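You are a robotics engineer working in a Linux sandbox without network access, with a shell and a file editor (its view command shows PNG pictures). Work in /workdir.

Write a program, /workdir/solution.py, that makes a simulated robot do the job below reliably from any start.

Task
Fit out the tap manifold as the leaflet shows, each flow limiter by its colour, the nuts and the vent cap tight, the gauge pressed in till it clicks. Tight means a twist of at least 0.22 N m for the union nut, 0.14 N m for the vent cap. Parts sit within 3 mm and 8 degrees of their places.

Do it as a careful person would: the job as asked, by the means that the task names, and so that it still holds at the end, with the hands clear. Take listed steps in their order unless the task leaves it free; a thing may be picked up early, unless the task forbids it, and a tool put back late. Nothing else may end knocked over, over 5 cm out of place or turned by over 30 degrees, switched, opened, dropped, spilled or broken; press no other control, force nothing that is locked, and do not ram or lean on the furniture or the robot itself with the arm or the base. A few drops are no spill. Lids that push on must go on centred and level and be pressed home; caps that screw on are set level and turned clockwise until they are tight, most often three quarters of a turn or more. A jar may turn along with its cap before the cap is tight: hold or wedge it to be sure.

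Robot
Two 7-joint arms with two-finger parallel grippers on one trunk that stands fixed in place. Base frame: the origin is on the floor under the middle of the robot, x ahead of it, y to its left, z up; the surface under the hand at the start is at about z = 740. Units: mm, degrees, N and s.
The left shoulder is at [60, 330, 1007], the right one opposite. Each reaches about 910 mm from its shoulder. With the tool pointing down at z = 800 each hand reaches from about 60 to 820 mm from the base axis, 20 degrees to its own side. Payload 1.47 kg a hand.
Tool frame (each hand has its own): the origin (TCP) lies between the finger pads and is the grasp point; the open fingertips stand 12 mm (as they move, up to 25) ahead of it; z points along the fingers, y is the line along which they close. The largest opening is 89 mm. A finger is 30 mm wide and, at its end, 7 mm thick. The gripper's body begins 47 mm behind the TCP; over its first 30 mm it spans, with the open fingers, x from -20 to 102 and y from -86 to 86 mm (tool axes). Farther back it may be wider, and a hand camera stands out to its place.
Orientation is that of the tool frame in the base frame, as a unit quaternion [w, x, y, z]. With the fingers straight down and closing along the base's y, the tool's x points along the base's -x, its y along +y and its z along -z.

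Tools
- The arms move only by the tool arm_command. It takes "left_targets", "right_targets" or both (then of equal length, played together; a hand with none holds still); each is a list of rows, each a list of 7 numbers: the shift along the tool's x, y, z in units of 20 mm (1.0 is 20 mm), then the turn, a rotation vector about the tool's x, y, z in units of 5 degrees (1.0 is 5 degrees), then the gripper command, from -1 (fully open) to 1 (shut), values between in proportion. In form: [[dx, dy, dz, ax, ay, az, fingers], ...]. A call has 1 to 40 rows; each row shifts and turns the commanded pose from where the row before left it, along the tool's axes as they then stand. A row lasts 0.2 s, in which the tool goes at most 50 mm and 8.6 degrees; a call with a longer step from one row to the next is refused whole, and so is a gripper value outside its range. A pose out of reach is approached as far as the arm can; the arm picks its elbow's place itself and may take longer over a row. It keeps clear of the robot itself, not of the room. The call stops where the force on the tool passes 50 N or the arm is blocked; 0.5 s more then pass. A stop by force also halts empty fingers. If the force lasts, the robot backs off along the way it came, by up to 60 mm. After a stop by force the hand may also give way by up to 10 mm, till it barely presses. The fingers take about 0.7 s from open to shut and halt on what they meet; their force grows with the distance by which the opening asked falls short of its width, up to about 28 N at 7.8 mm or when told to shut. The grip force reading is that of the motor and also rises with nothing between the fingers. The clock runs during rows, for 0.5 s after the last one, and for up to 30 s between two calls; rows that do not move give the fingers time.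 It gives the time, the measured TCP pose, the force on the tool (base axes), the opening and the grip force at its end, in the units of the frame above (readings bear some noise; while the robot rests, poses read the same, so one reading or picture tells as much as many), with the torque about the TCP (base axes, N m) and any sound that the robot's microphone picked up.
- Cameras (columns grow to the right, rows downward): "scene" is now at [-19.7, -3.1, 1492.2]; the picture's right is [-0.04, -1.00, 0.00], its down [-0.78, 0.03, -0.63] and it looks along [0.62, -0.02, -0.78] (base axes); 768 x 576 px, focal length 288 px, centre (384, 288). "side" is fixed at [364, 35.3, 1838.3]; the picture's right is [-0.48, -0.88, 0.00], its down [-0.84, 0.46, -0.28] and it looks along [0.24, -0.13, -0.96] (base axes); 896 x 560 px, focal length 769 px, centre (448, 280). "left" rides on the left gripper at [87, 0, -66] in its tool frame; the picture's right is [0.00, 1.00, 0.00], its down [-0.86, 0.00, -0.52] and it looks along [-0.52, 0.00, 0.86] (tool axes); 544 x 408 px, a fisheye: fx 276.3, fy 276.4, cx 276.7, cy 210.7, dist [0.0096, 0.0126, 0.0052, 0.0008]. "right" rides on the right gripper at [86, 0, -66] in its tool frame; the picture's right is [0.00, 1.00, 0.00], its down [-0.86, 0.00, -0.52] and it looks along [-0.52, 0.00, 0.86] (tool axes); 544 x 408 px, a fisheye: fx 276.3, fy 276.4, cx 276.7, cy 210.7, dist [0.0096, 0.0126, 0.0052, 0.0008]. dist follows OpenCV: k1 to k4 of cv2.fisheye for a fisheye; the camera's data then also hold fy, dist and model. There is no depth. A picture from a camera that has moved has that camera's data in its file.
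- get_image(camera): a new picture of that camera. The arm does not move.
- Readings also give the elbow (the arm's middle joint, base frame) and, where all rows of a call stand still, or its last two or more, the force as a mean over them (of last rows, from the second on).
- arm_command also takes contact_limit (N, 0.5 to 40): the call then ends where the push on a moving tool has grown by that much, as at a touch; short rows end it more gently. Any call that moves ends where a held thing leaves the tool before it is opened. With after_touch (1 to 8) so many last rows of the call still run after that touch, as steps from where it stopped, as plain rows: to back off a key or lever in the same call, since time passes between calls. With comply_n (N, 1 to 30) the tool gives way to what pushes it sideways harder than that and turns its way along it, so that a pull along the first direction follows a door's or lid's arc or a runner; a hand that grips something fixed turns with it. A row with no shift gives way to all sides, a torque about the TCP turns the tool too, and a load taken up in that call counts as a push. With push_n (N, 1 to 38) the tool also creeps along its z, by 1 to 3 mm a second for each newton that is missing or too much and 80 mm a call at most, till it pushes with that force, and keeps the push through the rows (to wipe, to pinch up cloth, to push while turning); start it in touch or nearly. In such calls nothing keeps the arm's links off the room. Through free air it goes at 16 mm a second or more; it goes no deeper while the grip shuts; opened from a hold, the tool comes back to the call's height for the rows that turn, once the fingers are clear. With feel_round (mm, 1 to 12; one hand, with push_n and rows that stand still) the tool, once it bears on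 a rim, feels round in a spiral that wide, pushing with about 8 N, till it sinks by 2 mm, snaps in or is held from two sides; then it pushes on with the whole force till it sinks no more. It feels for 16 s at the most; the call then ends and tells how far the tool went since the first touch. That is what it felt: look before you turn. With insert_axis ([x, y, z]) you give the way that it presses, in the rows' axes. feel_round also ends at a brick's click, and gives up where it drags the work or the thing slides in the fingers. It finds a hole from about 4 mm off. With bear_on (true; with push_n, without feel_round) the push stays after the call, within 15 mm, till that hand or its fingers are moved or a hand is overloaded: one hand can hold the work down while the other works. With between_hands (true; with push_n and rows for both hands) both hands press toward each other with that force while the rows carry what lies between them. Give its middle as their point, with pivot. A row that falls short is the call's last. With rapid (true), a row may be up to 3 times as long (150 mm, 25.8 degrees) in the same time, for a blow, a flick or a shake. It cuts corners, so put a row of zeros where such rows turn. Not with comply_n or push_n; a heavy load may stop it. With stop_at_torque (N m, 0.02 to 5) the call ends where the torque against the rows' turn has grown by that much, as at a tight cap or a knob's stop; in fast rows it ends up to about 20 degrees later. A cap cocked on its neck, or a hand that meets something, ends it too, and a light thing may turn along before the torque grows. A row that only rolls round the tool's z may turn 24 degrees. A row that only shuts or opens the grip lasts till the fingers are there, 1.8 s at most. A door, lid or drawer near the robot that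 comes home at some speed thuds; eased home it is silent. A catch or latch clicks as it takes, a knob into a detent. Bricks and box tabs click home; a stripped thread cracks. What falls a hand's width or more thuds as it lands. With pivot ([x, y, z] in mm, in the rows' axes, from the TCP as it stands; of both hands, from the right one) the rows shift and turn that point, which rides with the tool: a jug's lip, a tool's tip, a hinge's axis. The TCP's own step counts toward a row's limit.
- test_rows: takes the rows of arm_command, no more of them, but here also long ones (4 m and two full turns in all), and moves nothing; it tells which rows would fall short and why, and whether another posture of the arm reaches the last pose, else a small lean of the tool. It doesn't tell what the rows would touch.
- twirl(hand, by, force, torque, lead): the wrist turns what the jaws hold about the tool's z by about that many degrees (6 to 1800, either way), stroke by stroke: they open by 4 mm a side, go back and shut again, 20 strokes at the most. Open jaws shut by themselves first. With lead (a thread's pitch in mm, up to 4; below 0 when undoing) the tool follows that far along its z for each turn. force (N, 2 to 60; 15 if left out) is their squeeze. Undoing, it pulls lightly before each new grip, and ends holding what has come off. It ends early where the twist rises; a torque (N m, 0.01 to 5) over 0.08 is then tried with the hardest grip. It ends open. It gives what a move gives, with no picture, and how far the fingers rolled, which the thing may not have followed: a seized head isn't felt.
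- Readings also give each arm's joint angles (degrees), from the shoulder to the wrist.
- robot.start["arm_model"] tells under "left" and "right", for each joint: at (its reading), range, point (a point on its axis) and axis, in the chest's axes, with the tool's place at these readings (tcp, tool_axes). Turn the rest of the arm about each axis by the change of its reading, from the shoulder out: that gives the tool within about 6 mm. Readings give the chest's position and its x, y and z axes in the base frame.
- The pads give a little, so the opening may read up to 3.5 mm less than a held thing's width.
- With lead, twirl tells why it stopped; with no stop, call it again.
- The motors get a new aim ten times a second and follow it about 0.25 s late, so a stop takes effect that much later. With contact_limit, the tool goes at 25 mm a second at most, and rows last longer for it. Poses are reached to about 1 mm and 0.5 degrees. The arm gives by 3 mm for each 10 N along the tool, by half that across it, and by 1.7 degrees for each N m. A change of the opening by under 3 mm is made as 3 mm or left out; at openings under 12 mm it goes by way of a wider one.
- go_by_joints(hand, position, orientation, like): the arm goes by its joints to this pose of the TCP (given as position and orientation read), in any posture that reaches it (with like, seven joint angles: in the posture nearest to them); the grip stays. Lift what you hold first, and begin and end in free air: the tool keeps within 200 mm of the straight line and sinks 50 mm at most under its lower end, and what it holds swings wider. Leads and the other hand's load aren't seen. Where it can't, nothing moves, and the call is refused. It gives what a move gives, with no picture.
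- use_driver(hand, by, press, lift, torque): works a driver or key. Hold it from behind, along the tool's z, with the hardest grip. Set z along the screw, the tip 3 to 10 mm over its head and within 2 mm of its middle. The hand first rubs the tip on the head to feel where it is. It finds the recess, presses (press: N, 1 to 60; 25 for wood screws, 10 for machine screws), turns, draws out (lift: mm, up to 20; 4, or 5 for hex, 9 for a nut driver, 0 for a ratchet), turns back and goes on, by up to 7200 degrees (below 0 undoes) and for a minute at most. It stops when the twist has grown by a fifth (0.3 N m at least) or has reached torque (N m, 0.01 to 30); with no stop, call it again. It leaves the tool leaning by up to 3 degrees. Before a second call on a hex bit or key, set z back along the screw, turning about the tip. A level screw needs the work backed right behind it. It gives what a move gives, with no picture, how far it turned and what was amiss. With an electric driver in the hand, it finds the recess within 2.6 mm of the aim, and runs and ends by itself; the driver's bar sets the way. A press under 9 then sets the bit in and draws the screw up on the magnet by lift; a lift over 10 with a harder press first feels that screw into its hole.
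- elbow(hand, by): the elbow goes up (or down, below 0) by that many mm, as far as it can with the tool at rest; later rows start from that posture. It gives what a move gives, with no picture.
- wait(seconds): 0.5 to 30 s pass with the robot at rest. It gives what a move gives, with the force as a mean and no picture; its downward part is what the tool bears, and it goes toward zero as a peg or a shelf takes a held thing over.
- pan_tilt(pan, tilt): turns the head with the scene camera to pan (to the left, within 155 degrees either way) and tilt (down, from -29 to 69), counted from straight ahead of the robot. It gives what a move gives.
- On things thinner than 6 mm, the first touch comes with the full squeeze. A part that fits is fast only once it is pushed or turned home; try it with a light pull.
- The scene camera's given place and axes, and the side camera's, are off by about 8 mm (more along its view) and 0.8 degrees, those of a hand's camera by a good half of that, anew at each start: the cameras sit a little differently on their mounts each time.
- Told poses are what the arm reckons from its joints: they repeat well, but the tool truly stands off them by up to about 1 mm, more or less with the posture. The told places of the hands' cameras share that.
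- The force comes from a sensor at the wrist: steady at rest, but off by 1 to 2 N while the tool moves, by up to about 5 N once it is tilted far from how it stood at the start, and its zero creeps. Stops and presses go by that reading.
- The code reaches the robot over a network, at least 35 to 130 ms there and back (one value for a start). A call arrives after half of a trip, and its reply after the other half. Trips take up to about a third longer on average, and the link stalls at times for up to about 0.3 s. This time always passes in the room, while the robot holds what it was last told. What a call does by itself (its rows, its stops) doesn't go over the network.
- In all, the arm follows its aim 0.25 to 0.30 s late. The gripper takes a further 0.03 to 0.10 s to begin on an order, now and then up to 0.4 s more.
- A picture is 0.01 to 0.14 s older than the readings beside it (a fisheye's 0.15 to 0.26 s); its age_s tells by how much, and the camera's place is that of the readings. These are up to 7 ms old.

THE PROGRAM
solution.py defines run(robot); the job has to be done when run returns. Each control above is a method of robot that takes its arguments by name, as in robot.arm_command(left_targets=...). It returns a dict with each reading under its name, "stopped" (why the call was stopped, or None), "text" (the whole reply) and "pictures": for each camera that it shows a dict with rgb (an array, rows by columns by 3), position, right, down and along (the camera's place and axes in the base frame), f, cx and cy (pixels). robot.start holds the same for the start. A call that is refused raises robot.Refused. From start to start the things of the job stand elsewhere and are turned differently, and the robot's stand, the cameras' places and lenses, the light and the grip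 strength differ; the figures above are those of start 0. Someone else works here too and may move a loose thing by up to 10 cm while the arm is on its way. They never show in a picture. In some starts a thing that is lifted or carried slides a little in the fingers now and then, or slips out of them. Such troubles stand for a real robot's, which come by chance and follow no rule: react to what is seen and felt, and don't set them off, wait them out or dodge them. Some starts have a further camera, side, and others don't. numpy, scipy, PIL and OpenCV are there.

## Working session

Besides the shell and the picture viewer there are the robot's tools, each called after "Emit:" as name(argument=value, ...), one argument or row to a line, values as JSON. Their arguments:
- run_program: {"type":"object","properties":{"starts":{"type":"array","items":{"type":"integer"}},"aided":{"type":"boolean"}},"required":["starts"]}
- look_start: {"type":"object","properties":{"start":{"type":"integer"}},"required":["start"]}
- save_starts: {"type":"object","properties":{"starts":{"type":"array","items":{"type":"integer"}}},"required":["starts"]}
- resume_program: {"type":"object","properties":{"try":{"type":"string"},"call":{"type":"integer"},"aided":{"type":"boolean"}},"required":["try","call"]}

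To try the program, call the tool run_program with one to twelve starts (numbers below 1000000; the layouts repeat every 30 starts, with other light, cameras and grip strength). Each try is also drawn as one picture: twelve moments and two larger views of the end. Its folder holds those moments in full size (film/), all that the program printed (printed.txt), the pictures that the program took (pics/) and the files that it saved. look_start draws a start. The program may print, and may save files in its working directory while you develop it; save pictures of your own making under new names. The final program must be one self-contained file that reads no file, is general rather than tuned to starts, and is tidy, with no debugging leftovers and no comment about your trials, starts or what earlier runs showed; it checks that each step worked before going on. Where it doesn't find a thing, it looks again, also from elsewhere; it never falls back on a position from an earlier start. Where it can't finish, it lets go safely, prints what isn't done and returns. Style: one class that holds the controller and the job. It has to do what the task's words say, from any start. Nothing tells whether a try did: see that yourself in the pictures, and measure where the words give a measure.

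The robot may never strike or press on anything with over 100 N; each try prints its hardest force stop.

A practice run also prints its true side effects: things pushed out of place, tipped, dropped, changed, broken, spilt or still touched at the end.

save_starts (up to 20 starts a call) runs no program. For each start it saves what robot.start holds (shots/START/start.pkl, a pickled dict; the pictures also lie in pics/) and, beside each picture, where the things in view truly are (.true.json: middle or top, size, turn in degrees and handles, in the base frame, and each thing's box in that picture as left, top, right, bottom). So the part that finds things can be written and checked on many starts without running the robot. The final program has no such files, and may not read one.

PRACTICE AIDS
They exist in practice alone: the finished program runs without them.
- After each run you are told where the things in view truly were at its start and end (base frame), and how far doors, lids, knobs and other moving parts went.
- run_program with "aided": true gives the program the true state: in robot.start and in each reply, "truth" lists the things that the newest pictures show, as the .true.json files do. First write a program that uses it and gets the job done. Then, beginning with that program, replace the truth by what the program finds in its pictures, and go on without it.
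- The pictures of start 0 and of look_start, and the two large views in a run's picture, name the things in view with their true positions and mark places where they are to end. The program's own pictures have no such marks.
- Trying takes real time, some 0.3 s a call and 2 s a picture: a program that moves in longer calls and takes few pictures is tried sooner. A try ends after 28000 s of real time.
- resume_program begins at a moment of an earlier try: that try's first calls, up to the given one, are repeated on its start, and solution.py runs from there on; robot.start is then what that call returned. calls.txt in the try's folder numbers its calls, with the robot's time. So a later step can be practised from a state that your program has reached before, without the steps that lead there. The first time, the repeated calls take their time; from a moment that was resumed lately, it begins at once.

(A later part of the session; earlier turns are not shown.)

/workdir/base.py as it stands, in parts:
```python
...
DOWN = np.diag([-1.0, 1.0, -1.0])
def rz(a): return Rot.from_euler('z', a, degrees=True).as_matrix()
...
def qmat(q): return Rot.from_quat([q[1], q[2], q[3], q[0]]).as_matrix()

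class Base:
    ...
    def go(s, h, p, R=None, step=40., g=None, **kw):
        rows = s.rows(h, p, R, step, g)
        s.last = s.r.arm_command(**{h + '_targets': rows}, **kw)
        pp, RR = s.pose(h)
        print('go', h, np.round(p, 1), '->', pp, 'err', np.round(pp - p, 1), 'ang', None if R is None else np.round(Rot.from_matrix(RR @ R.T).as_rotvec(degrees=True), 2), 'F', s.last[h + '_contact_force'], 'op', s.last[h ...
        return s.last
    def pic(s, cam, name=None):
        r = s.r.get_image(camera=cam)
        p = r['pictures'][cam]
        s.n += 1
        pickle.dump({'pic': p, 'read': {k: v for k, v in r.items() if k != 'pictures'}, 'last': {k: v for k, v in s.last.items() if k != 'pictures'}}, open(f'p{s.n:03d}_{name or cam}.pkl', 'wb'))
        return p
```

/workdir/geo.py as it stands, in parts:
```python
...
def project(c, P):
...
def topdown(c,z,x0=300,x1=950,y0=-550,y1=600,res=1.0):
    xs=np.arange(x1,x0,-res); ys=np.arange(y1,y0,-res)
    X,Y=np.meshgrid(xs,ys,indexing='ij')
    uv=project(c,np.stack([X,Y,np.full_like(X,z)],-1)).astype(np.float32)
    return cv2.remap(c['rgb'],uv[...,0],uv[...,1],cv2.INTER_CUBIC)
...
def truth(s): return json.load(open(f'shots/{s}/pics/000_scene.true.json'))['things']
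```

View /workdir/tmp/td0.png

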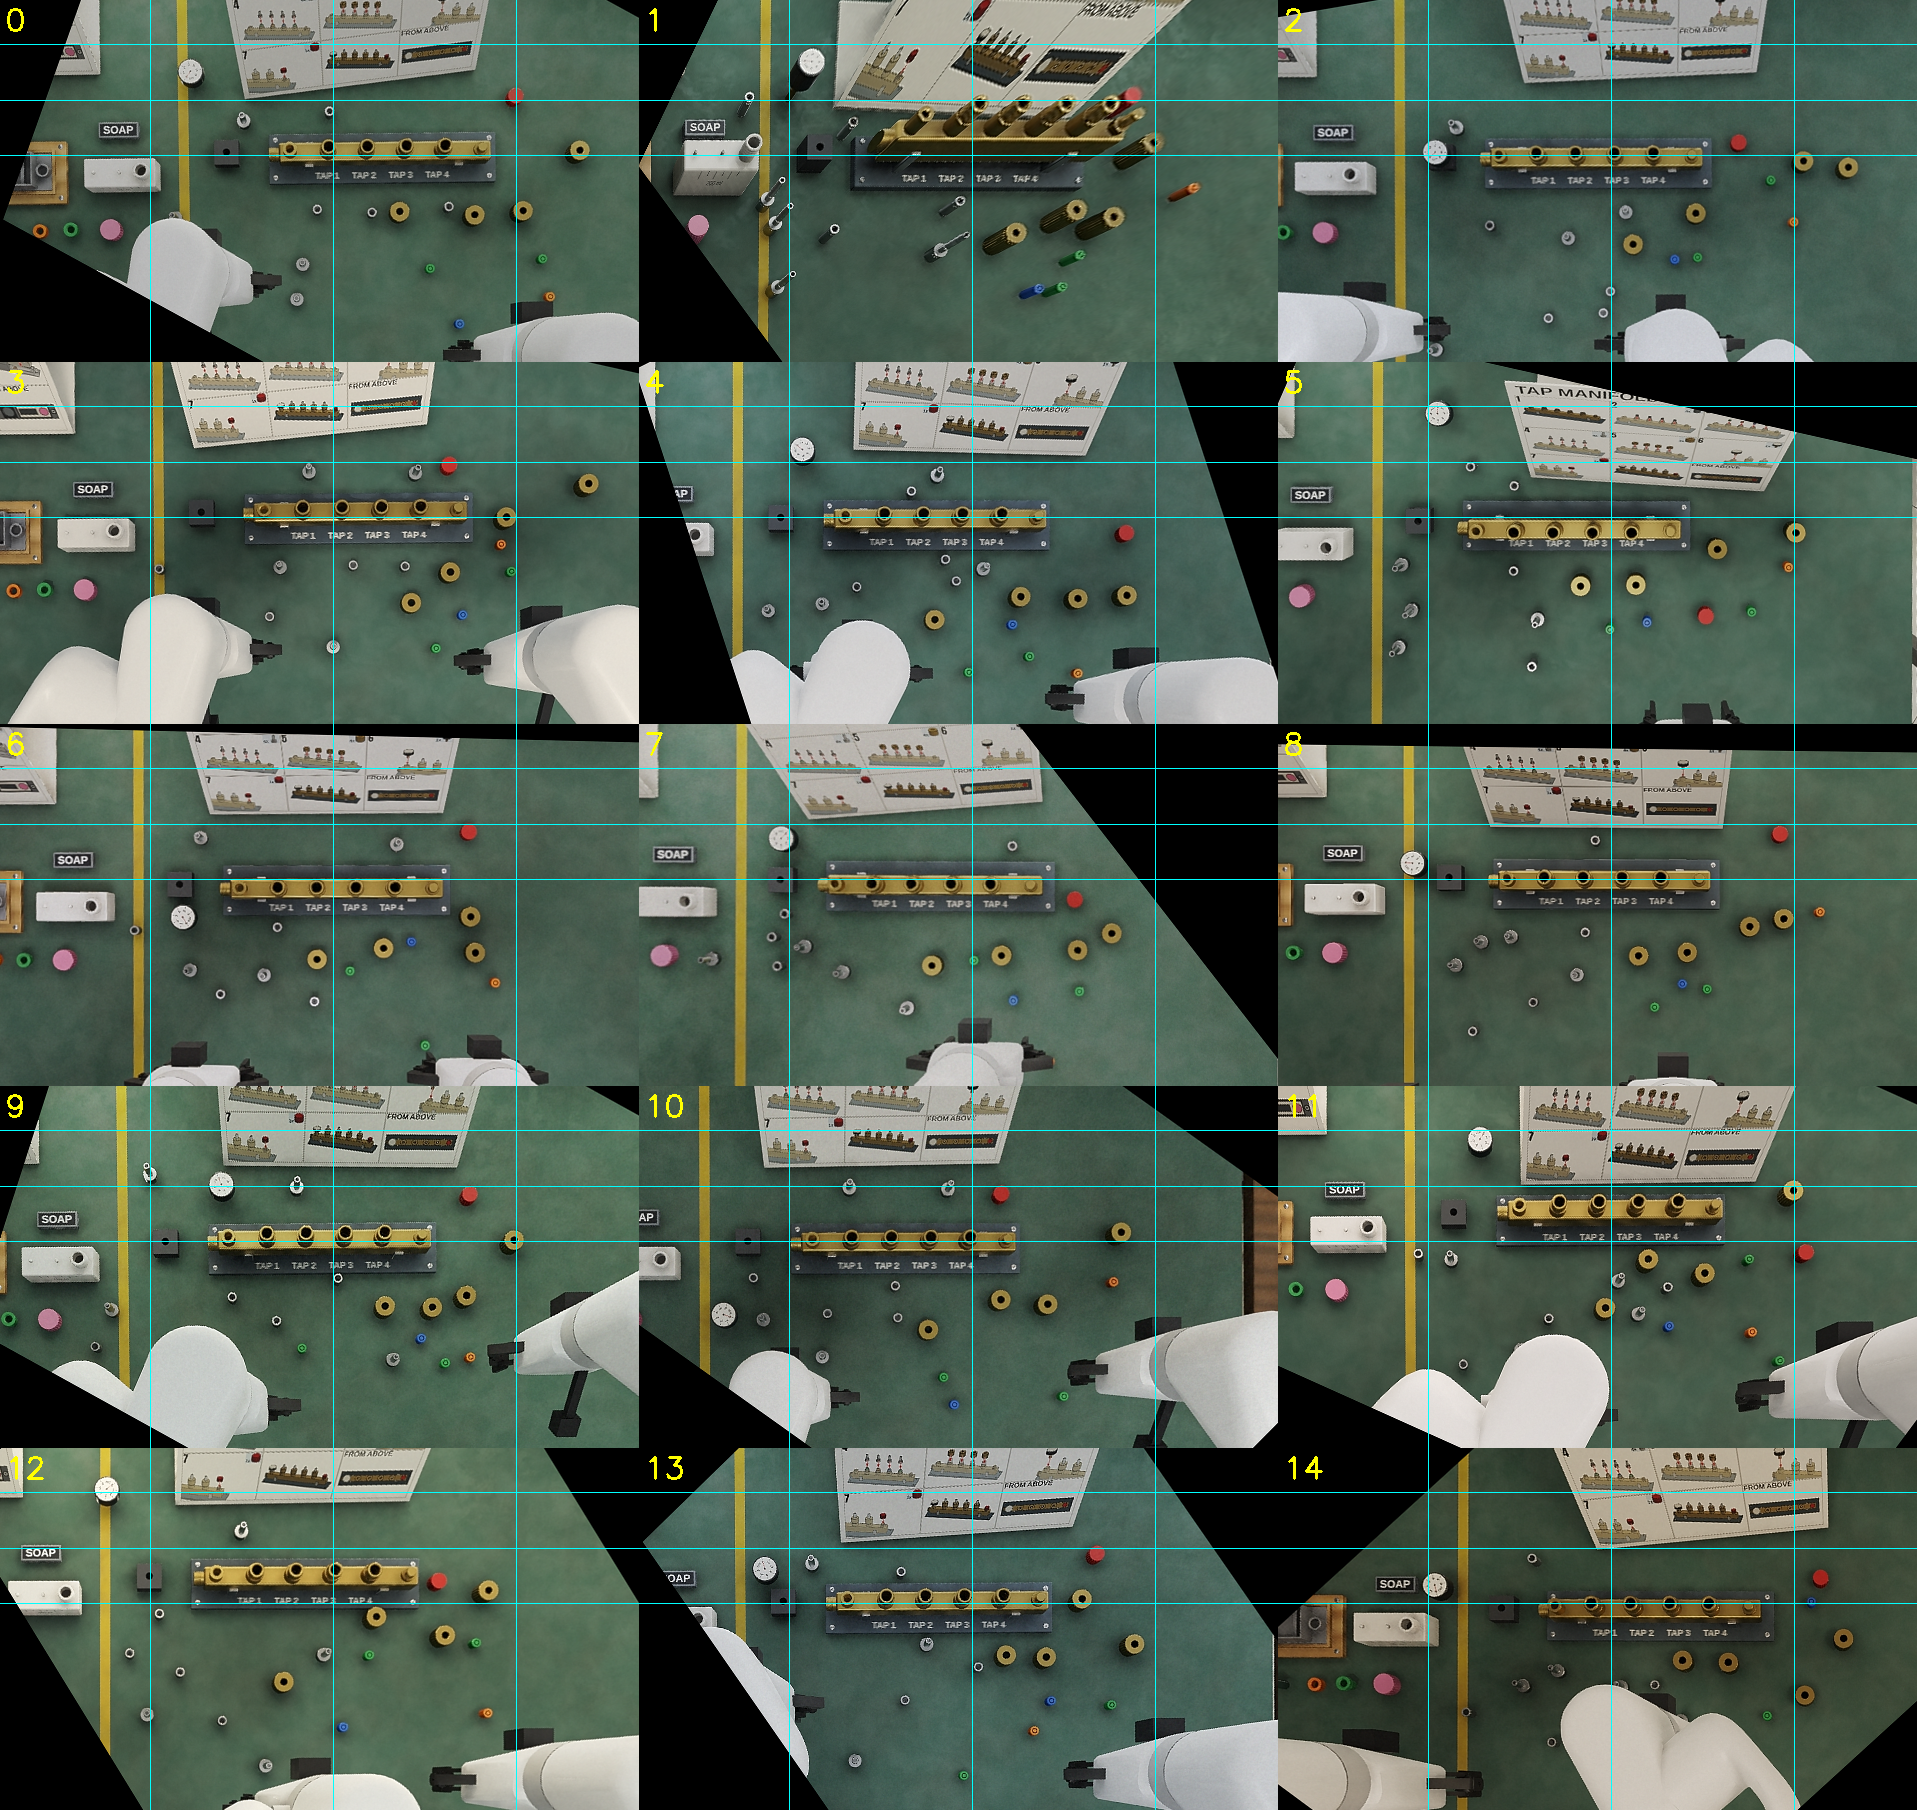

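View /workdir/tmp/td15.png

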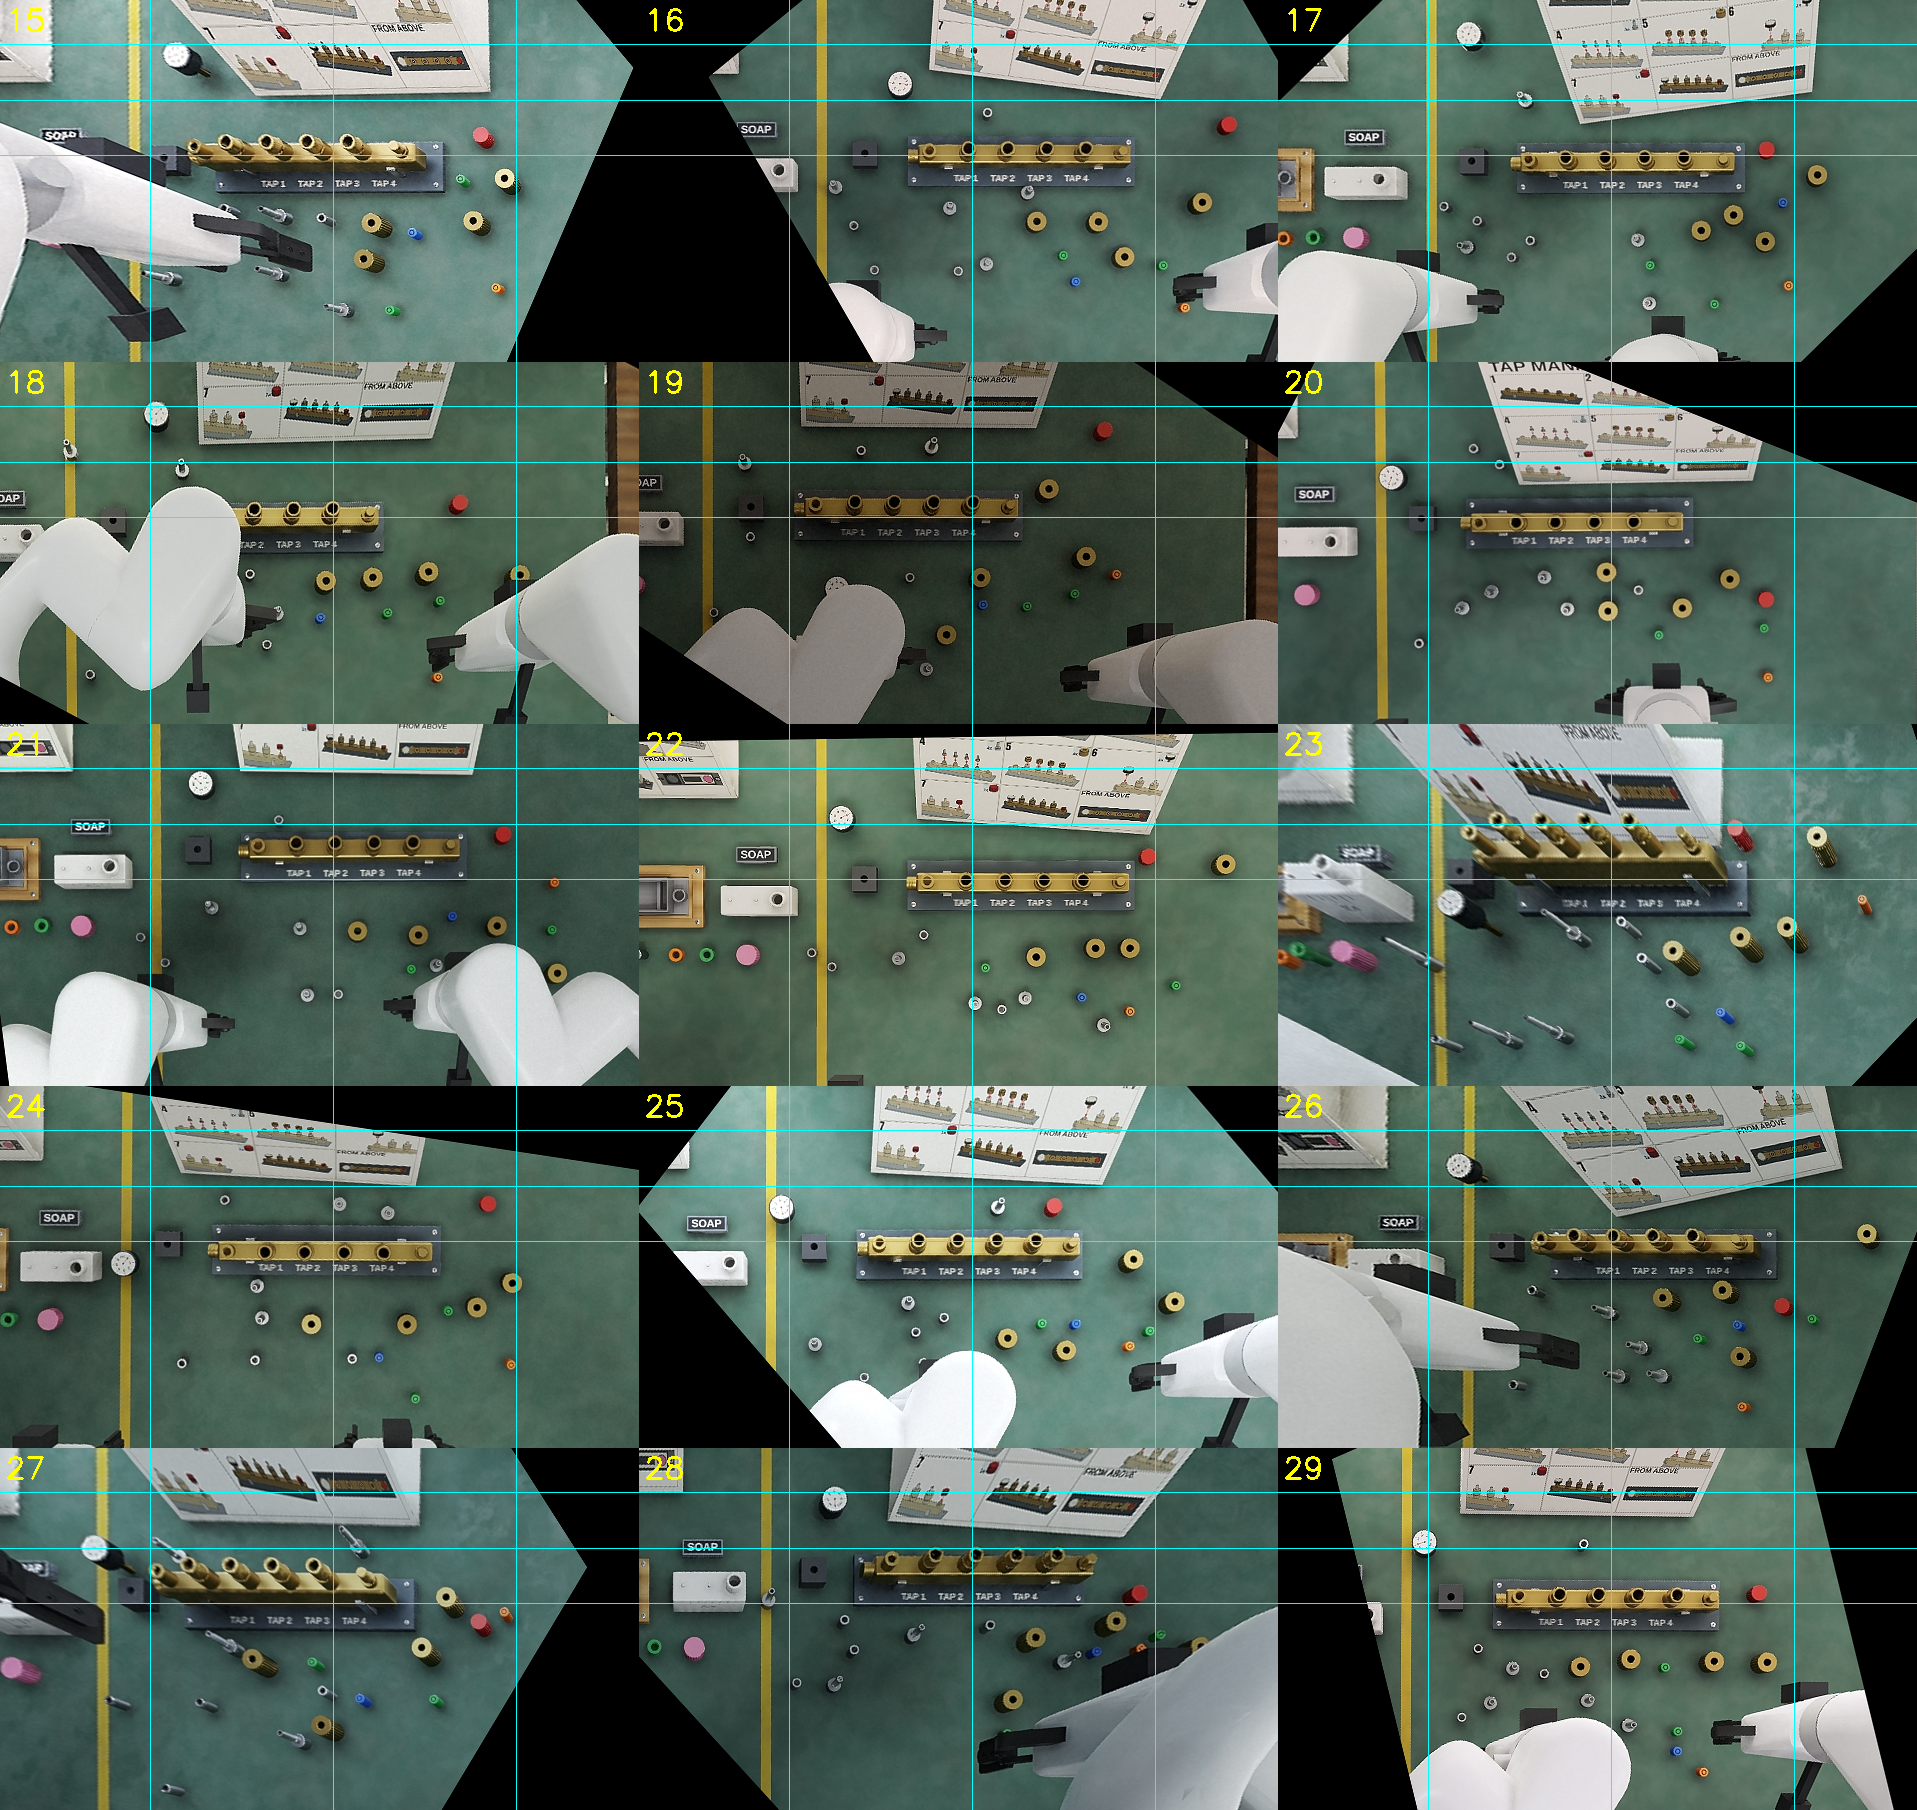

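```bash
cd /workdir; cat >> base.py <<'EOF'
    def flip(s):
        rows = [[0, 0, 0, 0, 0, 4.5, -1.0]] * 8
        s.last = s.r.arm_command(left_targets=rows, right_targets=rows)
    def fingers(s, h, g):
        s.grip[h] = g
        s.last = s.r.arm_command(**{h + '_targets': [[0, 0, 0, 0, 0, 0, g]]})
        print('fingers', h, g, s.last[h + '_opening'], s.last[h + '_grasp_force'], s.last['t'], s.last[h + '_position'])
def lean(yaw, tilt):
    t = np.radians(tilt); c, n = np.cos(t), np.sin(t)
    return rz(yaw) @ np.array([[c, 0, n], [0, -1, 0], [n, 0, -c]])
EOF
cat > e2.py <<'EOF'
def run(robot):
    b = Base(robot)
    b.go('left', [450, 300, 1030], DOWN)
    b.go('right', [450, -300, 1030], DOWN)
    b.flip()
    b.go('left', [450, 250, 950], lean(0, 30)); b.pic('left')
    b.go('right', [450, -250, 950], lean(0, 30)); b.pic('right')
    b.go('left', [700, 250, 930], lean(0, 30)); b.pic('left')
    b.go('right', [700, -250, 930], lean(0, 30)); b.pic('right')
    b.go('left', [450, 400, 950], lean(0, 30))
    for p, y, t in [([650, -85, 930], 20, 30), ([650, -85, 900], 60, 15), ([650, -85, 900], -30, 15), ([670, -190, 860], 10, 30), ([670, -120, 860], 20, 30), ([670, -50, 860], 25, 30),([670, 20, 860], 30, 30), ([670, 90, 860], 30, 35), ([620, -85, 900], 20, 65), ([620, -100, 820], 0, 85), ([600, -85, 880], 20, 0), ([600, -85, 880], 110, 0)]:
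        b.go('right', p, lean(y, t)); b.pic('right')
    b.go('right', [500, -300, 950], lean(0, 30))
    for g in (-0.5, 0, 0.3, 0.6, 1):
        b.fingers('right', g); b.pic('right')
    b.fingers('right', 0.4)
    b.go('right', [500, -100, 900], lean(0, 0))
    b.go('left', [450, 200, 1000], lean(-45, 40))
    b.go('left', [500, 80, 960], lean(-90, 115)); b.pic('left')
    b.go('right', [500, -100, 900], lean(-90, 0));  b.pic('left')
    b.fingers('right', -1);  b.pic('left')
EOF
cat base.py e2.py > solution.py
```

```text
(no output)
```

Emit:
run_program(
  starts=[0],
  aided=true,
)

```text
start 0: the program ran to its end; ended at 62 s after 56 calls; force stops 0; side effects: none; picture: runs/005_start0/film.png
truly, at the start (base frame, mm): mesh strainer middle [586.0, -69.0, 750.0], turned 119.0 degrees; green flow limiter middle [485.0, -173.0, 748.0], turned 85.0 degrees; hose tail middle [754.0, 160.0, 760.0], turned -25.0 degrees; mesh strainer middle [594.0, -207.0, 750.0], turned 133.0 degrees; orange flow limiter middle [432.0, -389.0, 748.0], turned 29.0 degrees; hose tail middle [432.0, 67.0, 760.0], turned 142.0 degrees; mesh strainer middle [767.0, 5.0, 750.0], turned -124.0 degrees; blue flow limiter middle [384.0, -225.0, 748.0], turned -61.0 degrees; hose tail middle [581.0, 284.0, 760.0], turned 44.0 degrees; mesh strainer middle [592.0, 29.0, 750.0], turned -68.0 degrees; green flow limiter middle [500.0, -375.0, 748.0], turned -174.0 degrees; hose tail middle [495.0, 56.0, 760.0], turned -52.0 degrees; union nut middle [586.0, -118.0, 752.0], turned -61.0 degrees; union nut middle [578.0, -252.0, 752.0], turned 178.0 degrees; union nut middle [585.0, -338.0, 752.0], turned 165.0 degrees; union nut middle [691.0, -440.0, 752.0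], turned -161.0 degrees
truly, at the end (base frame, mm): mesh strainer middle [586.0, -69.0, 750.0], turned 119.0 degrees; green flow limiter middle [485.0, -173.0, 748.0], turned 85.0 degrees; hose tail middle [754.0, 160.0, 760.0], turned -25.0 degrees; mesh strainer middle [594.0, -207.0, 750.0], turned 133.0 degrees; orange flow limiter middle [432.0, -389.0, 748.0], turned 29.0 degrees; hose tail middle [432.0, 67.0, 760.0], turned 142.0 degrees; mesh strainer middle [767.0, 5.0, 750.0], turned -124.0 degrees; blue flow limiter middle [384.0, -225.0, 748.0], turned -61.0 degrees; hose tail middle [581.0, 284.0, 760.0], turned 44.0 degrees; mesh strainer middle [592.0, 29.0, 750.0], turned -68.0 degrees; green flow limiter middle [500.0, -375.0, 748.0], turned -174.0 degrees; hose tail middle [495.0, 56.0, 760.0], turned -52.0 degrees; union nut middle [586.0, -118.0, 752.0], turned -61.0 degrees; union nut middle [578.0, -252.0, 752.0], turned 178.0 degrees; union nut middle [585.0, -338.0, 752.0], turned 165.0 degrees; union nut middle [691.0, -440.0, 752.0], turned -161.0 degrees
 [670.2  19.9 860.7] err [ 0.2 -0.1  0.7] ang [0.16 0.16 0.17] F [-0.1, -0.2, 0.0] op 88.9 0.1 stop None t 27.1 [18.6, 36.1, 12.1, 97.5, -17.2, 17.6, 11.5]
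go right [670  90 860] -> [669.5  90.1 860.3] err [-0.5  0.1  0.3] ang [-0.1   0.02  0.35] F [-0.3, 0.1, 0.2] op 88.9 0.1 stop None t 28.3 [29.3, 41.3, 5.5, 90.6, -20.6, 14.1, 20.5]
go right [620 -85 900] -> [619.3 -83.7 899.1] err [-0.7  1.3 -0.9] ang [ 0.1  -0.04 -0.42] F [0.1, 0.2, -0.1] op 88.9 0.0 stop None t 30.8 [62.5, 35.7, -42.8, 135.4, -6.2, -48.1, 27.9]
go right [ 620 -100  820] -> [ 621.3 -101.7  842.7] err [ 1.3 -1.7 22.7] ang [0.06 1.41 1.3 ] F [-0.3, 0.4, 0.1] op 88.9 0.2 stop stopped in row 4 (right hand): the arm was blocked; the commanded pose is now the measured one t 33.2 [71.9, 65.9, -38.3, 123.8, 42.6, -60.3, 27.5]
go right [600 -85 880] -> [600.  -86.4 880.3] err [ 0.  -1.4  0.3] ang [ 0.04 -0.23  0.04] F [0.1, -0.1, 0.0] op 88.9 0.1 stop None t 36.9 [43.8, 30.0, -23.9, 93.6, 13.7, 59.1, -4.4]
go right [600 -85 880] -> [599.7 -84.5 880.3] err [-0.3  0.5  0.3] ang [ 0.07  0.09 -0.05] F [0.0, -0.3, -0.1] op 88.9 0.1 stop None t 40.0 [29.6, 28.4, -6.3, 93.3, 3.7, 58.6, -87.9]
go right [ 500 -300  950] -> [ 500.5 -300.2  950. ] err [ 0.5 -0.2  0. ] ang [0.19 0.09 0.17] F [0.1, 0.1, 0.1] op 88.9 0.0 stop None t 43.6 [12.0, -20.4, -8.9, 152.4, -13.7, 18.3, 14.5]
fingers right -0.5 66.9 0.1 44.6 [500.7, -300.2, 949.9]
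fingers right 0 44.0 0.0 45.7 [500.7, -300.2, 949.9]
fingers right 0.3 30.8 0.1 46.7 [500.7, -300.2, 949.9]
fingers right 0.6 18.0 0.3 47.8 [500.7, -300.2, 949.9]
fingers right 1 0.0 22.9 48.8 [500.7, -300.2, 949.9]
fingers right 0.4 26.8 0.2 49.9 [500.7, -300.2, 949.9]
go right [ 500 -100  900] -> [ 501.1 -100.3  899.5] err [ 1.1 -0.3 -0.5] ang [-0.46  0.   -0.23] F [0.4, -0.1, 0.3] op 26.8 0.1 stop None t 51.6 [22.7, 9.6, 5.1, 116.9, -1.5, 53.8, 28.8]
go left [ 450  200 1000] -> [ 450.2  299.9 1029.7] err [ 0.2 99.9 29.7] ang [-30.31  45.94 148.57] F [-0.1, 0.1, 0.1] op 88.9 0.0 stop None t 52.5 [144.8, -107.7, -26.6, 113.5, -81.6, 154.6, -175.4]
go left [500  80 960] -> [500.6  80.2 959.7] err [ 0.6  0.2 -0.3] ang [ 0.11  0.16 -0.09] F [0.0, -0.3, -0.3] op 88.9 0.1 stop None t 57.5 [110.1, -100.3, -102.9, 127.9, 29.7, 41.0, -129.6]
go right [ 500 -100  900] -> [ 500.6 -100.1  900.1] err [ 0.6 -0.1  0.1] ang [-0.08  0.24 -0.32] F [-0.3, -0.2, 0.0] op 26.8 0.0 stop None t 60.5 [28.7, 9.6, -1.2, 116.7, 0.3, 54.1, 117.6]
fingers right -1 88.9 0.2 61.7 [500.6, -100.3, 900.1]
```

```bash
cd /workdir; head -14 runs/005_start0/printed.txt | cut -c1-260; cat > show.py <<'EOF'
import cv2,numpy as np,glob,pickle,sys
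run=sys.argv[1]; idx=[int(a) for a in sys.argv[2:]]
fs=sorted(glob.glob(f'runs/{run}*/p[0-9]*.pkl'))
ims=[]
for i in idx:
    im=pickle.load(open(fs[i-1],'rb'))['pic']['rgb'][...,::-1].copy(); im=cv2.resize(im,(544,408))
    cv2.putText(im,str(i),(5,20),0,0.7,(0,255,255),2); ims.append(im)
while len(ims)%3: ims.append(ims[0]*0)
cv2.imwrite('tmp/a.png',np.vstack([np.hstack(ims[i:i+3]) for i in range(0,len(ims),3)]))
EOF
python3 show.py 005 2 4 5 6 8 10 13 14 15 19 21 22
```

```text
go left [ 450  300 1030] -> [ 450.   300.4 1030.2] err [0.  0.4 0.2] ang [-0.11  0.11  0.  ] F [0.0, 0.1, 0.1] op 88.9 0.0 stop None t 1.5 [32.4, -18.7, -24.4, 123.6, -7.8, 73.8, -168.7]
go right [ 450 -300 1030] -> [ 450.  -300.6 1030.6] err [ 0.  -0.6  0.6] ang [0.   0.23 0.  ] F [-0.2, 0.2, -0.1] op 88.9 0.0 stop None t 3.1 [60.8, -26.5, -46.9, 122.9, -19.4, 76.9, -158.3]
go left [450 250 950] -> [ 450.   300.7 1030.2] err [ 0.  50.7 80.2] ang [-29.14  19.68 109.26] F [0.1, 0.0, 0.0] op 88.9 0.0 stop None t 7.6 [145.0, -107.7, -26.2, 113.3, -81.7, 154.9, -175.3]
go right [ 450 -250  950] -> [ 449.3 -249.9  949.9] err [-0.7  0.1 -0.1] ang [ 0.14  0.09 -0.08] F [0.0, 0.4, 0.5] op 88.9 0.1 stop None t 10.7 [13.3, -30.2, -0.8, 159.4, -17.4, 22.3, 27.1]
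go left [700 250 930] -> [ 450.1  299.9 1029.6] err [-249.9   49.9   99.6] ang [-29.14  19.68 109.26] F [0.0, 0.2, 0.3] op 88.9 0.0 stop None t 11.5 [145.0, -107.9, -26.3, 113.5, -81.8, 154.8, -175.3]
go right [ 700 -250  930] -> [ 700.3 -250.4  930.9] err [ 0.3 -0.4  0.9] ang [ 0.14 -0.13 -0.08] F [-0.2, 0.2, 0.2] op 88.9 0.1 stop None t 13.7 [9.3, 18.8, -2.0, 111.0, -8.8, 20.5, 15.0]
go left [450 400 950] -> [ 450.2  300.  1029.7] err [   0.2 -100.    79.7] ang [-29.14  19.68 109.26] F [-0.1, -0.1, 0.0] op 88.9 0.1 stop None t 14.5 [145.0, -107.8, -26.3, 113.4, -81.8, 154.8, -175.3]
go right [650 -85 930] -> [650.3 -85.  929. ] err [ 0.3  0.  -1. ] ang [-0.29  0.04  0.2 ] F [-0.1, -0.2, 0.0] op 88.9 0.0 stop None t 16.1 [16.1, 18.1, 6.7, 112.5, -9.4, 20.0, 9.7]
go right [650 -85 900] -> [650.  -85.3 901.1] err [ 0.  -0.3  1.1] ang [-0.02  0.02 -0.25] F [0.7, 0.4, -0.3] op 88.9 0.0 stop None t 18.0 [1.9, 29.5, 21.7, 94.3, -1.3, 46.3, -39.0]
go right [650 -85 900] -> [649.7 -85.4 899.9] err [-0.3 -0.4 -0.1] ang [ 0.2  -0.04 -0.01] F [0.1, 0.4, 0.3] op 88.9 0.0 stop None t 21.0 [30.1, 30.0, -5.0, 90.4, -12.3, 51.9, 63.0]
go right [ 670 -190  860] -> [ 670.1 -190.   859.3] err [ 0.1  0.  -0.7] ang [-0.08 -0.03  0.08] F [0.3, -0.1, 0.3] op 88.9 0.0 stop None t 23.0 [7.5, 23.3, 4.5, 118.0, -15.6, 9.0, 15.9]
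go right [ 670 -120  860] -> [ 670.3 -119.8  860.7] err [0.3 0.2 0.7] ang [-0.14 -0.04  0.11] F [0.2, 0.0, 0.0] op 88.9 0.0 stop None t 24.1 [7.7, 26.6, 10.7, 113.2, -15.2, 11.0, 10.0]
go right [670 -50 860] -> [669.6 -50.1 859.4] err [-0.4 -0.1 -0.6] ang [-0.04 -0.05 -0.25] F [-0.1, -0.2, -0.1] op 88.9 0.1 stop None t 25.9 [13.8, 30.7, 10.7, 106.7, -16.6, 13.6, 11.9]
go right [670  20 860] -> [670.2  19.9 860.7] err [ 0.2 -0.1  0.7] ang [0.16 0.16 0.17] F [-0.1, -0.2, 0.0] op 88.9 0.1 stop None t 27.1 [18.6, 36.1, 12.1, 97.5, -17.2, 17.6, 11.5]
```

View /workdir/tmp/a.png

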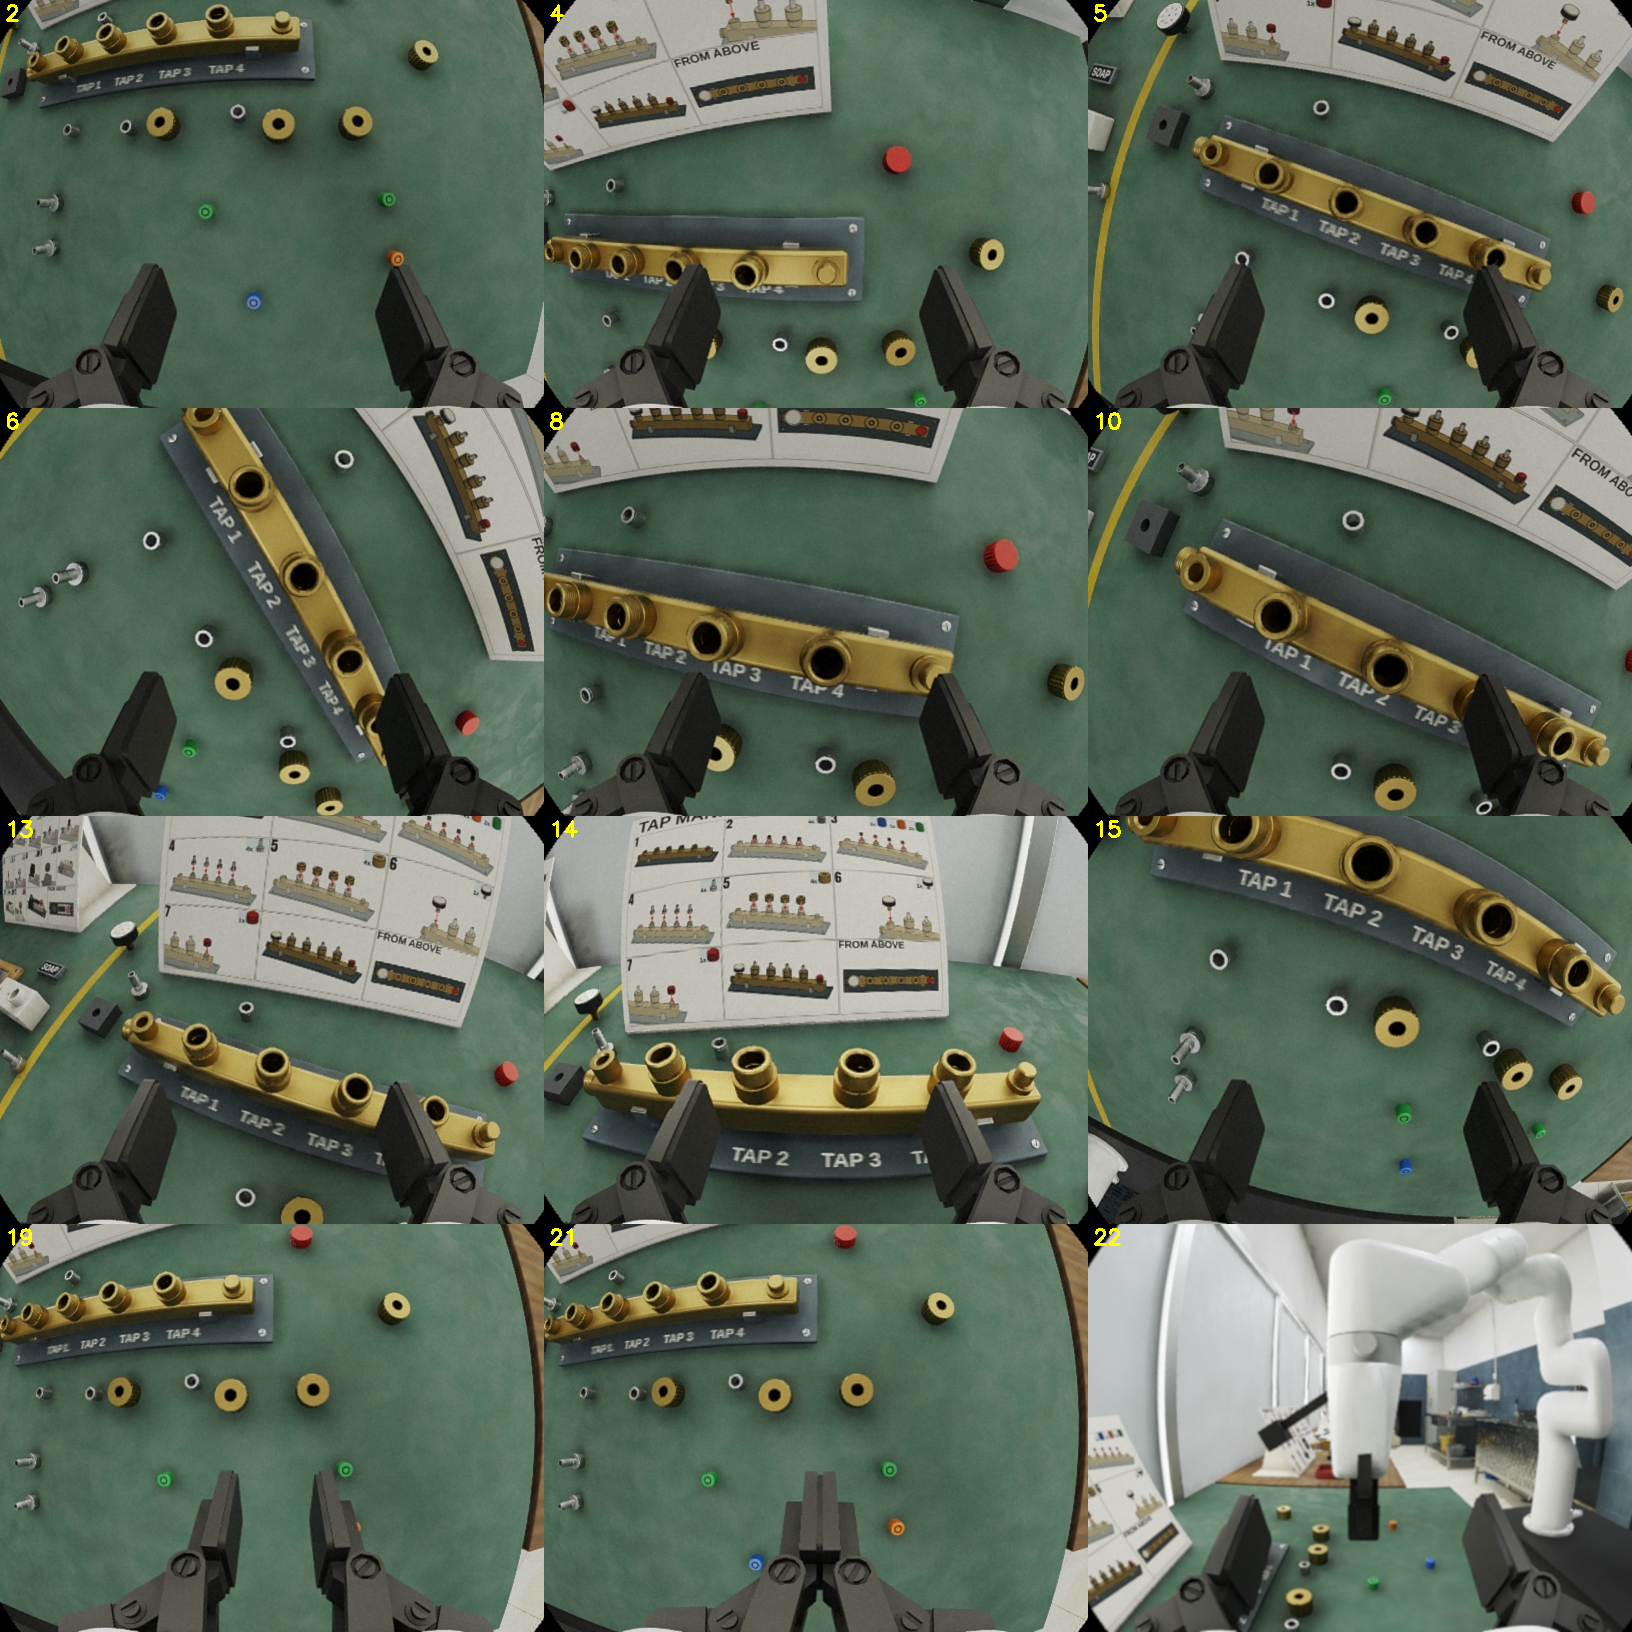

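```bash
cd /workdir; cat > cal0.py <<'EOF'
from geo import *
from scipy.optimize import least_squares
from scipy.spatial.transform import Rotation as Rot
from base import qmat
fs=sorted(glob.glob('runs/005*/p[0-9]*.pkl'))
D=[pickle.load(open(f,'rb')) for f in fs]
idx=[2,4,5,6,7,8,9,10,11,12,13,15,16,17]
for i in idx[:5]:
    d=D[i-1]; p=np.array(d['last']['right_position']); R=qmat(d['last']['right_orientation']); c=d['pic']
    print(np.round(R.T@(c['position']-p),2), np.round(R.T@c['along'],4), np.round(R.T@c['right'],4))
T=truth(0)
def crop(c,x,y,z,r=20,res=0.25): return topdown(c,z,x-r,x+r,y-r,y+r,res)
rows=[]
for t in [T[0],T[1],T[2],T[12]]:
    x,y,_=t['centre']; z=t['foot_top_z'][1]
    cs=sorted(idx,key=lambda i:np.linalg.norm(D[i-1]['pic']['position']-[x,y,z]))
    rows.append(np.hstack([crop(D[i-1]['pic'],x,y,z) for i in cs[:10]]))
cv2.imwrite('tmp/a.png',np.vstack(rows)[...,::-1])
EOF
python3 cal0.py
```

```text
[ 85.25   0.9  -65.98] [-5.17e-01  8.00e-04  8.56e-01] [-0.0014  1.     -0.0017]
[ 85.12  -0.   -65.99] [-0.5166  0.0016  0.8561] [ 4.0e-04  1.0e+00 -1.5e-03]
[ 85.33   0.3  -66.32] [-0.5177  0.001   0.8555] [-0.001   1.     -0.0019]
[ 85.28  -0.42 -65.69] [-5.171e-01  8.000e-04  8.558e-01] [-6.0e-04  1.0e+00 -1.2e-03]
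[ 85.46   0.95 -65.8 ] [-5.173e-01  5.000e-04  8.557e-01] [-6.000e-04  9.999e-01 -8.000e-04]
```

View /workdir/tmp/a.png

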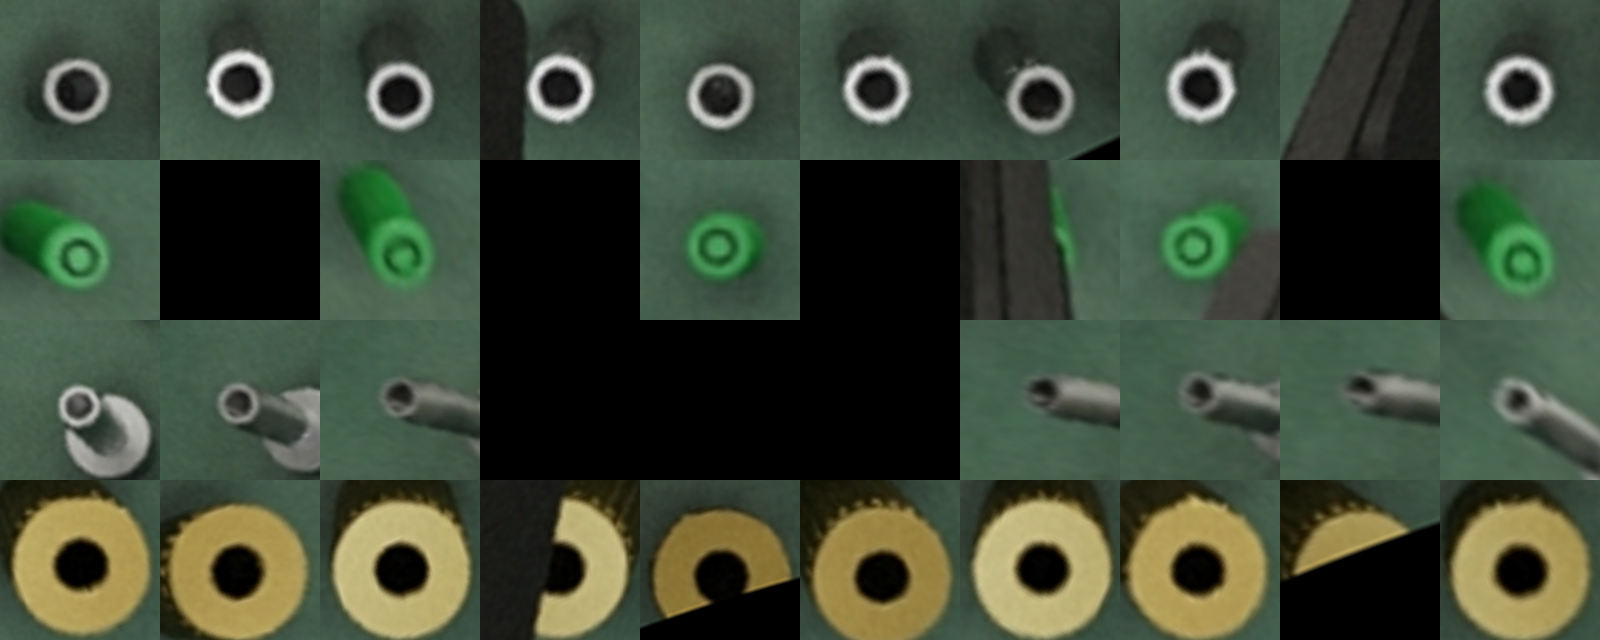

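```bash
cd /workdir; cat >> geo.py <<'EOF'
from scipy.ndimage import map_coordinates, gaussian_filter1d
from scipy.optimize import least_squares
from scipy.spatial.transform import Rotation as Rot
def sample(c,P):
    uv=project(c,P).astype(np.float32)
    return cv2.remap(c['rgb'].astype(np.float32),uv[...,0],uv[...,1],cv2.INTER_CUBIC,borderValue=(np.nan,)*3)
def ringfit(c,p,r,sign,span=3.0,chan=lambda v:v.mean(-1)):
    p=np.array(p,float); a=np.linspace(0,2*np.pi,48,endpoint=False); e=np.stack([np.cos(a),np.sin(a),0*a],-1)
    for it in range(4):
        rr=np.arange(r-span,r+span+.01,0.1)
        v=chan(sample(c,p+e[:,None]*rr[None,:,None]))
        if np.isnan(v).any(): return None
        g=sign*gaussian_filter1d(v,2.5,axis=1,order=1,mode='nearest')
        k=g.argmax(1); pts=p[:2]+e[:,:2]*rr[k][:,None]
        s=least_squares(lambda q:np.hypot(*(pts-q[:2]).T)-q[2],[*p[:2],r],loss='cauchy',f_scale=0.25)
        p[:2]=s.x[:2]; span=max(1.5,span*0.7)
    return p,s.x[2],np.mean(abs(s.fun)<0.4)
def fixcam(c,q):
    c=dict(c); B=np.stack([c['right'],c['down'],c['along']],1)
    c['position']=c['position']+B@q[:3]; B=B@Rot.from_rotvec(q[3:6],degrees=True).as_matrix()
    c['right'],c['down'],c['along']=B.T
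    if len(q)>6: c['f']=c['f']*(1+q[6]/100); c['fy']=c['fy']*(1+q[6]/100)
    return c
EOF
cat > cal1.py <<'EOF'
from geo import *
fs=sorted(glob.glob('runs/005*/p[0-9]*.pkl'))
D=[pickle.load(open(f,'rb')) for f in fs]
idx=[2,4,5,6,7,8,9,10,11,12,13,15,16,17]
T=truth(0)
F=[]
for t in T:
    p=[*t['centre'][:2],t['foot_top_z'][1]]
    if 'strainer' in t['name']: F.append((p,5.3,1,True))
    if 'nut' in t['name']: F.append((p,6.5,1,True))
for y in (20,-50,-120,-190): F.append(([700,y,815],9,1,False))
q=np.zeros(6); P=np.array([f[0] for f in F],float)
def crop(c,x,y,z,r=20,res=0.25): return topdown(c,z,x-r,x+r,y-r,y+r,res)
for it in range(3):
    obs=[]
    for i in idx:
        c=fixcam(D[i-1]['pic'],q)
        for j,f in enumerate(F):
            d=P[j]-c['position']
            if np.linalg.norm(d)>300 or -d[2]/np.linalg.norm(d)<0.8: continue
            if it==0 and not f[3]: continue
            o=ringfit(c,P[j],f[1],f[2],span=4 if f[3] else 7)
            if o and o[2]>0.7 and abs(o[1]-f[1])<1: obs.append((i,j,project(c,o[0]),o[1]))
    def res(x):
        PP=x[6:].reshape(-1,3); r=[]
        for i,j,uv,_ in obs: r+=list(project(fixcam(D[i-1]['pic'],x[:6]),PP[j])-uv)
        for j,f in enumerate(F): r+=list((PP[j]-f[0])*(1 if f[3] else 0.001))
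        return np.array(r)
    s=least_squares(res,np.r_[q,P.ravel()],loss='soft_l1'); q=s.x[:6]; P=s.x[6:].reshape(-1,3)
    print(len(obs),q.round(2),np.std(s.fun[:2*len(obs)]))
for j,f in enumerate(F): print(P[j].round(1),f[0],np.round([o[3] for o in obs if o[1]==j],1))
np.save('tmp/q.npy',q)
rows=[]
for j in range(8,12):
    x,y,z=P[j]
    cs=sorted(idx,key=lambda i:np.linalg.norm(D[i-1]['pic']['position']-[x,y,z]))
    rows.append(np.hstack([crop(fixcam(D[i-1]['pic'],q),x,y,z) for i in cs[:10]]))
cv2.imwrite('tmp/a.png',np.vstack(rows)[...,::-1])
EOF
python3 cal1.py
```

```text
31 [ 0.04  2.92  1.97  0.67  0.03 -0.51] 0.5356906070084204
31 [ 0.04  2.94  1.97  0.68  0.04 -0.51] 0.5349355450026508
31 [ 0.06  2.94  1.97  0.68  0.03 -0.51] 0.5337912357810031
[584.2 -69.7 759.4] [586.0, -69.0, 760.0] [5.1 5.3 5.  5.2 5.3 5.3 5.2 5.5]
[ 593.6 -208.1  760.3] [594.0, -207.0, 760.0] [5.2 5.2]
[765.7   4.8 758.9] [767.0, 5.0, 760.0] [5.2 5.4 5.3 5.3 5.4 5.4 5.3]
[590.4  28.9 760. ] [592.0, 29.0, 760.0] [5.3 5.2 5.3 5.3 5.5]
[ 584.5 -118.6  764.4] [586.0, -118.0, 765.0] [6.5 6.5 6.5 6.6 6.6 6.6]
[ 577.1 -251.9  764.9] [578.0, -252.0, 765.0] [6.5 6.6]
[ 584.2 -338.   764.9] [585.0, -338.0, 765.0] [6.5]
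[ 691. -440.  765.] [691.0, -440.0, 765.0] []
[700.  20. 815.] [700, 20, 815] []
[700. -50. 815.] [700, -50, 815] []
[ 700. -120.  815.] [700, -120, 815] []
[ 700. -190.  815.] [700, -190, 815] []
```

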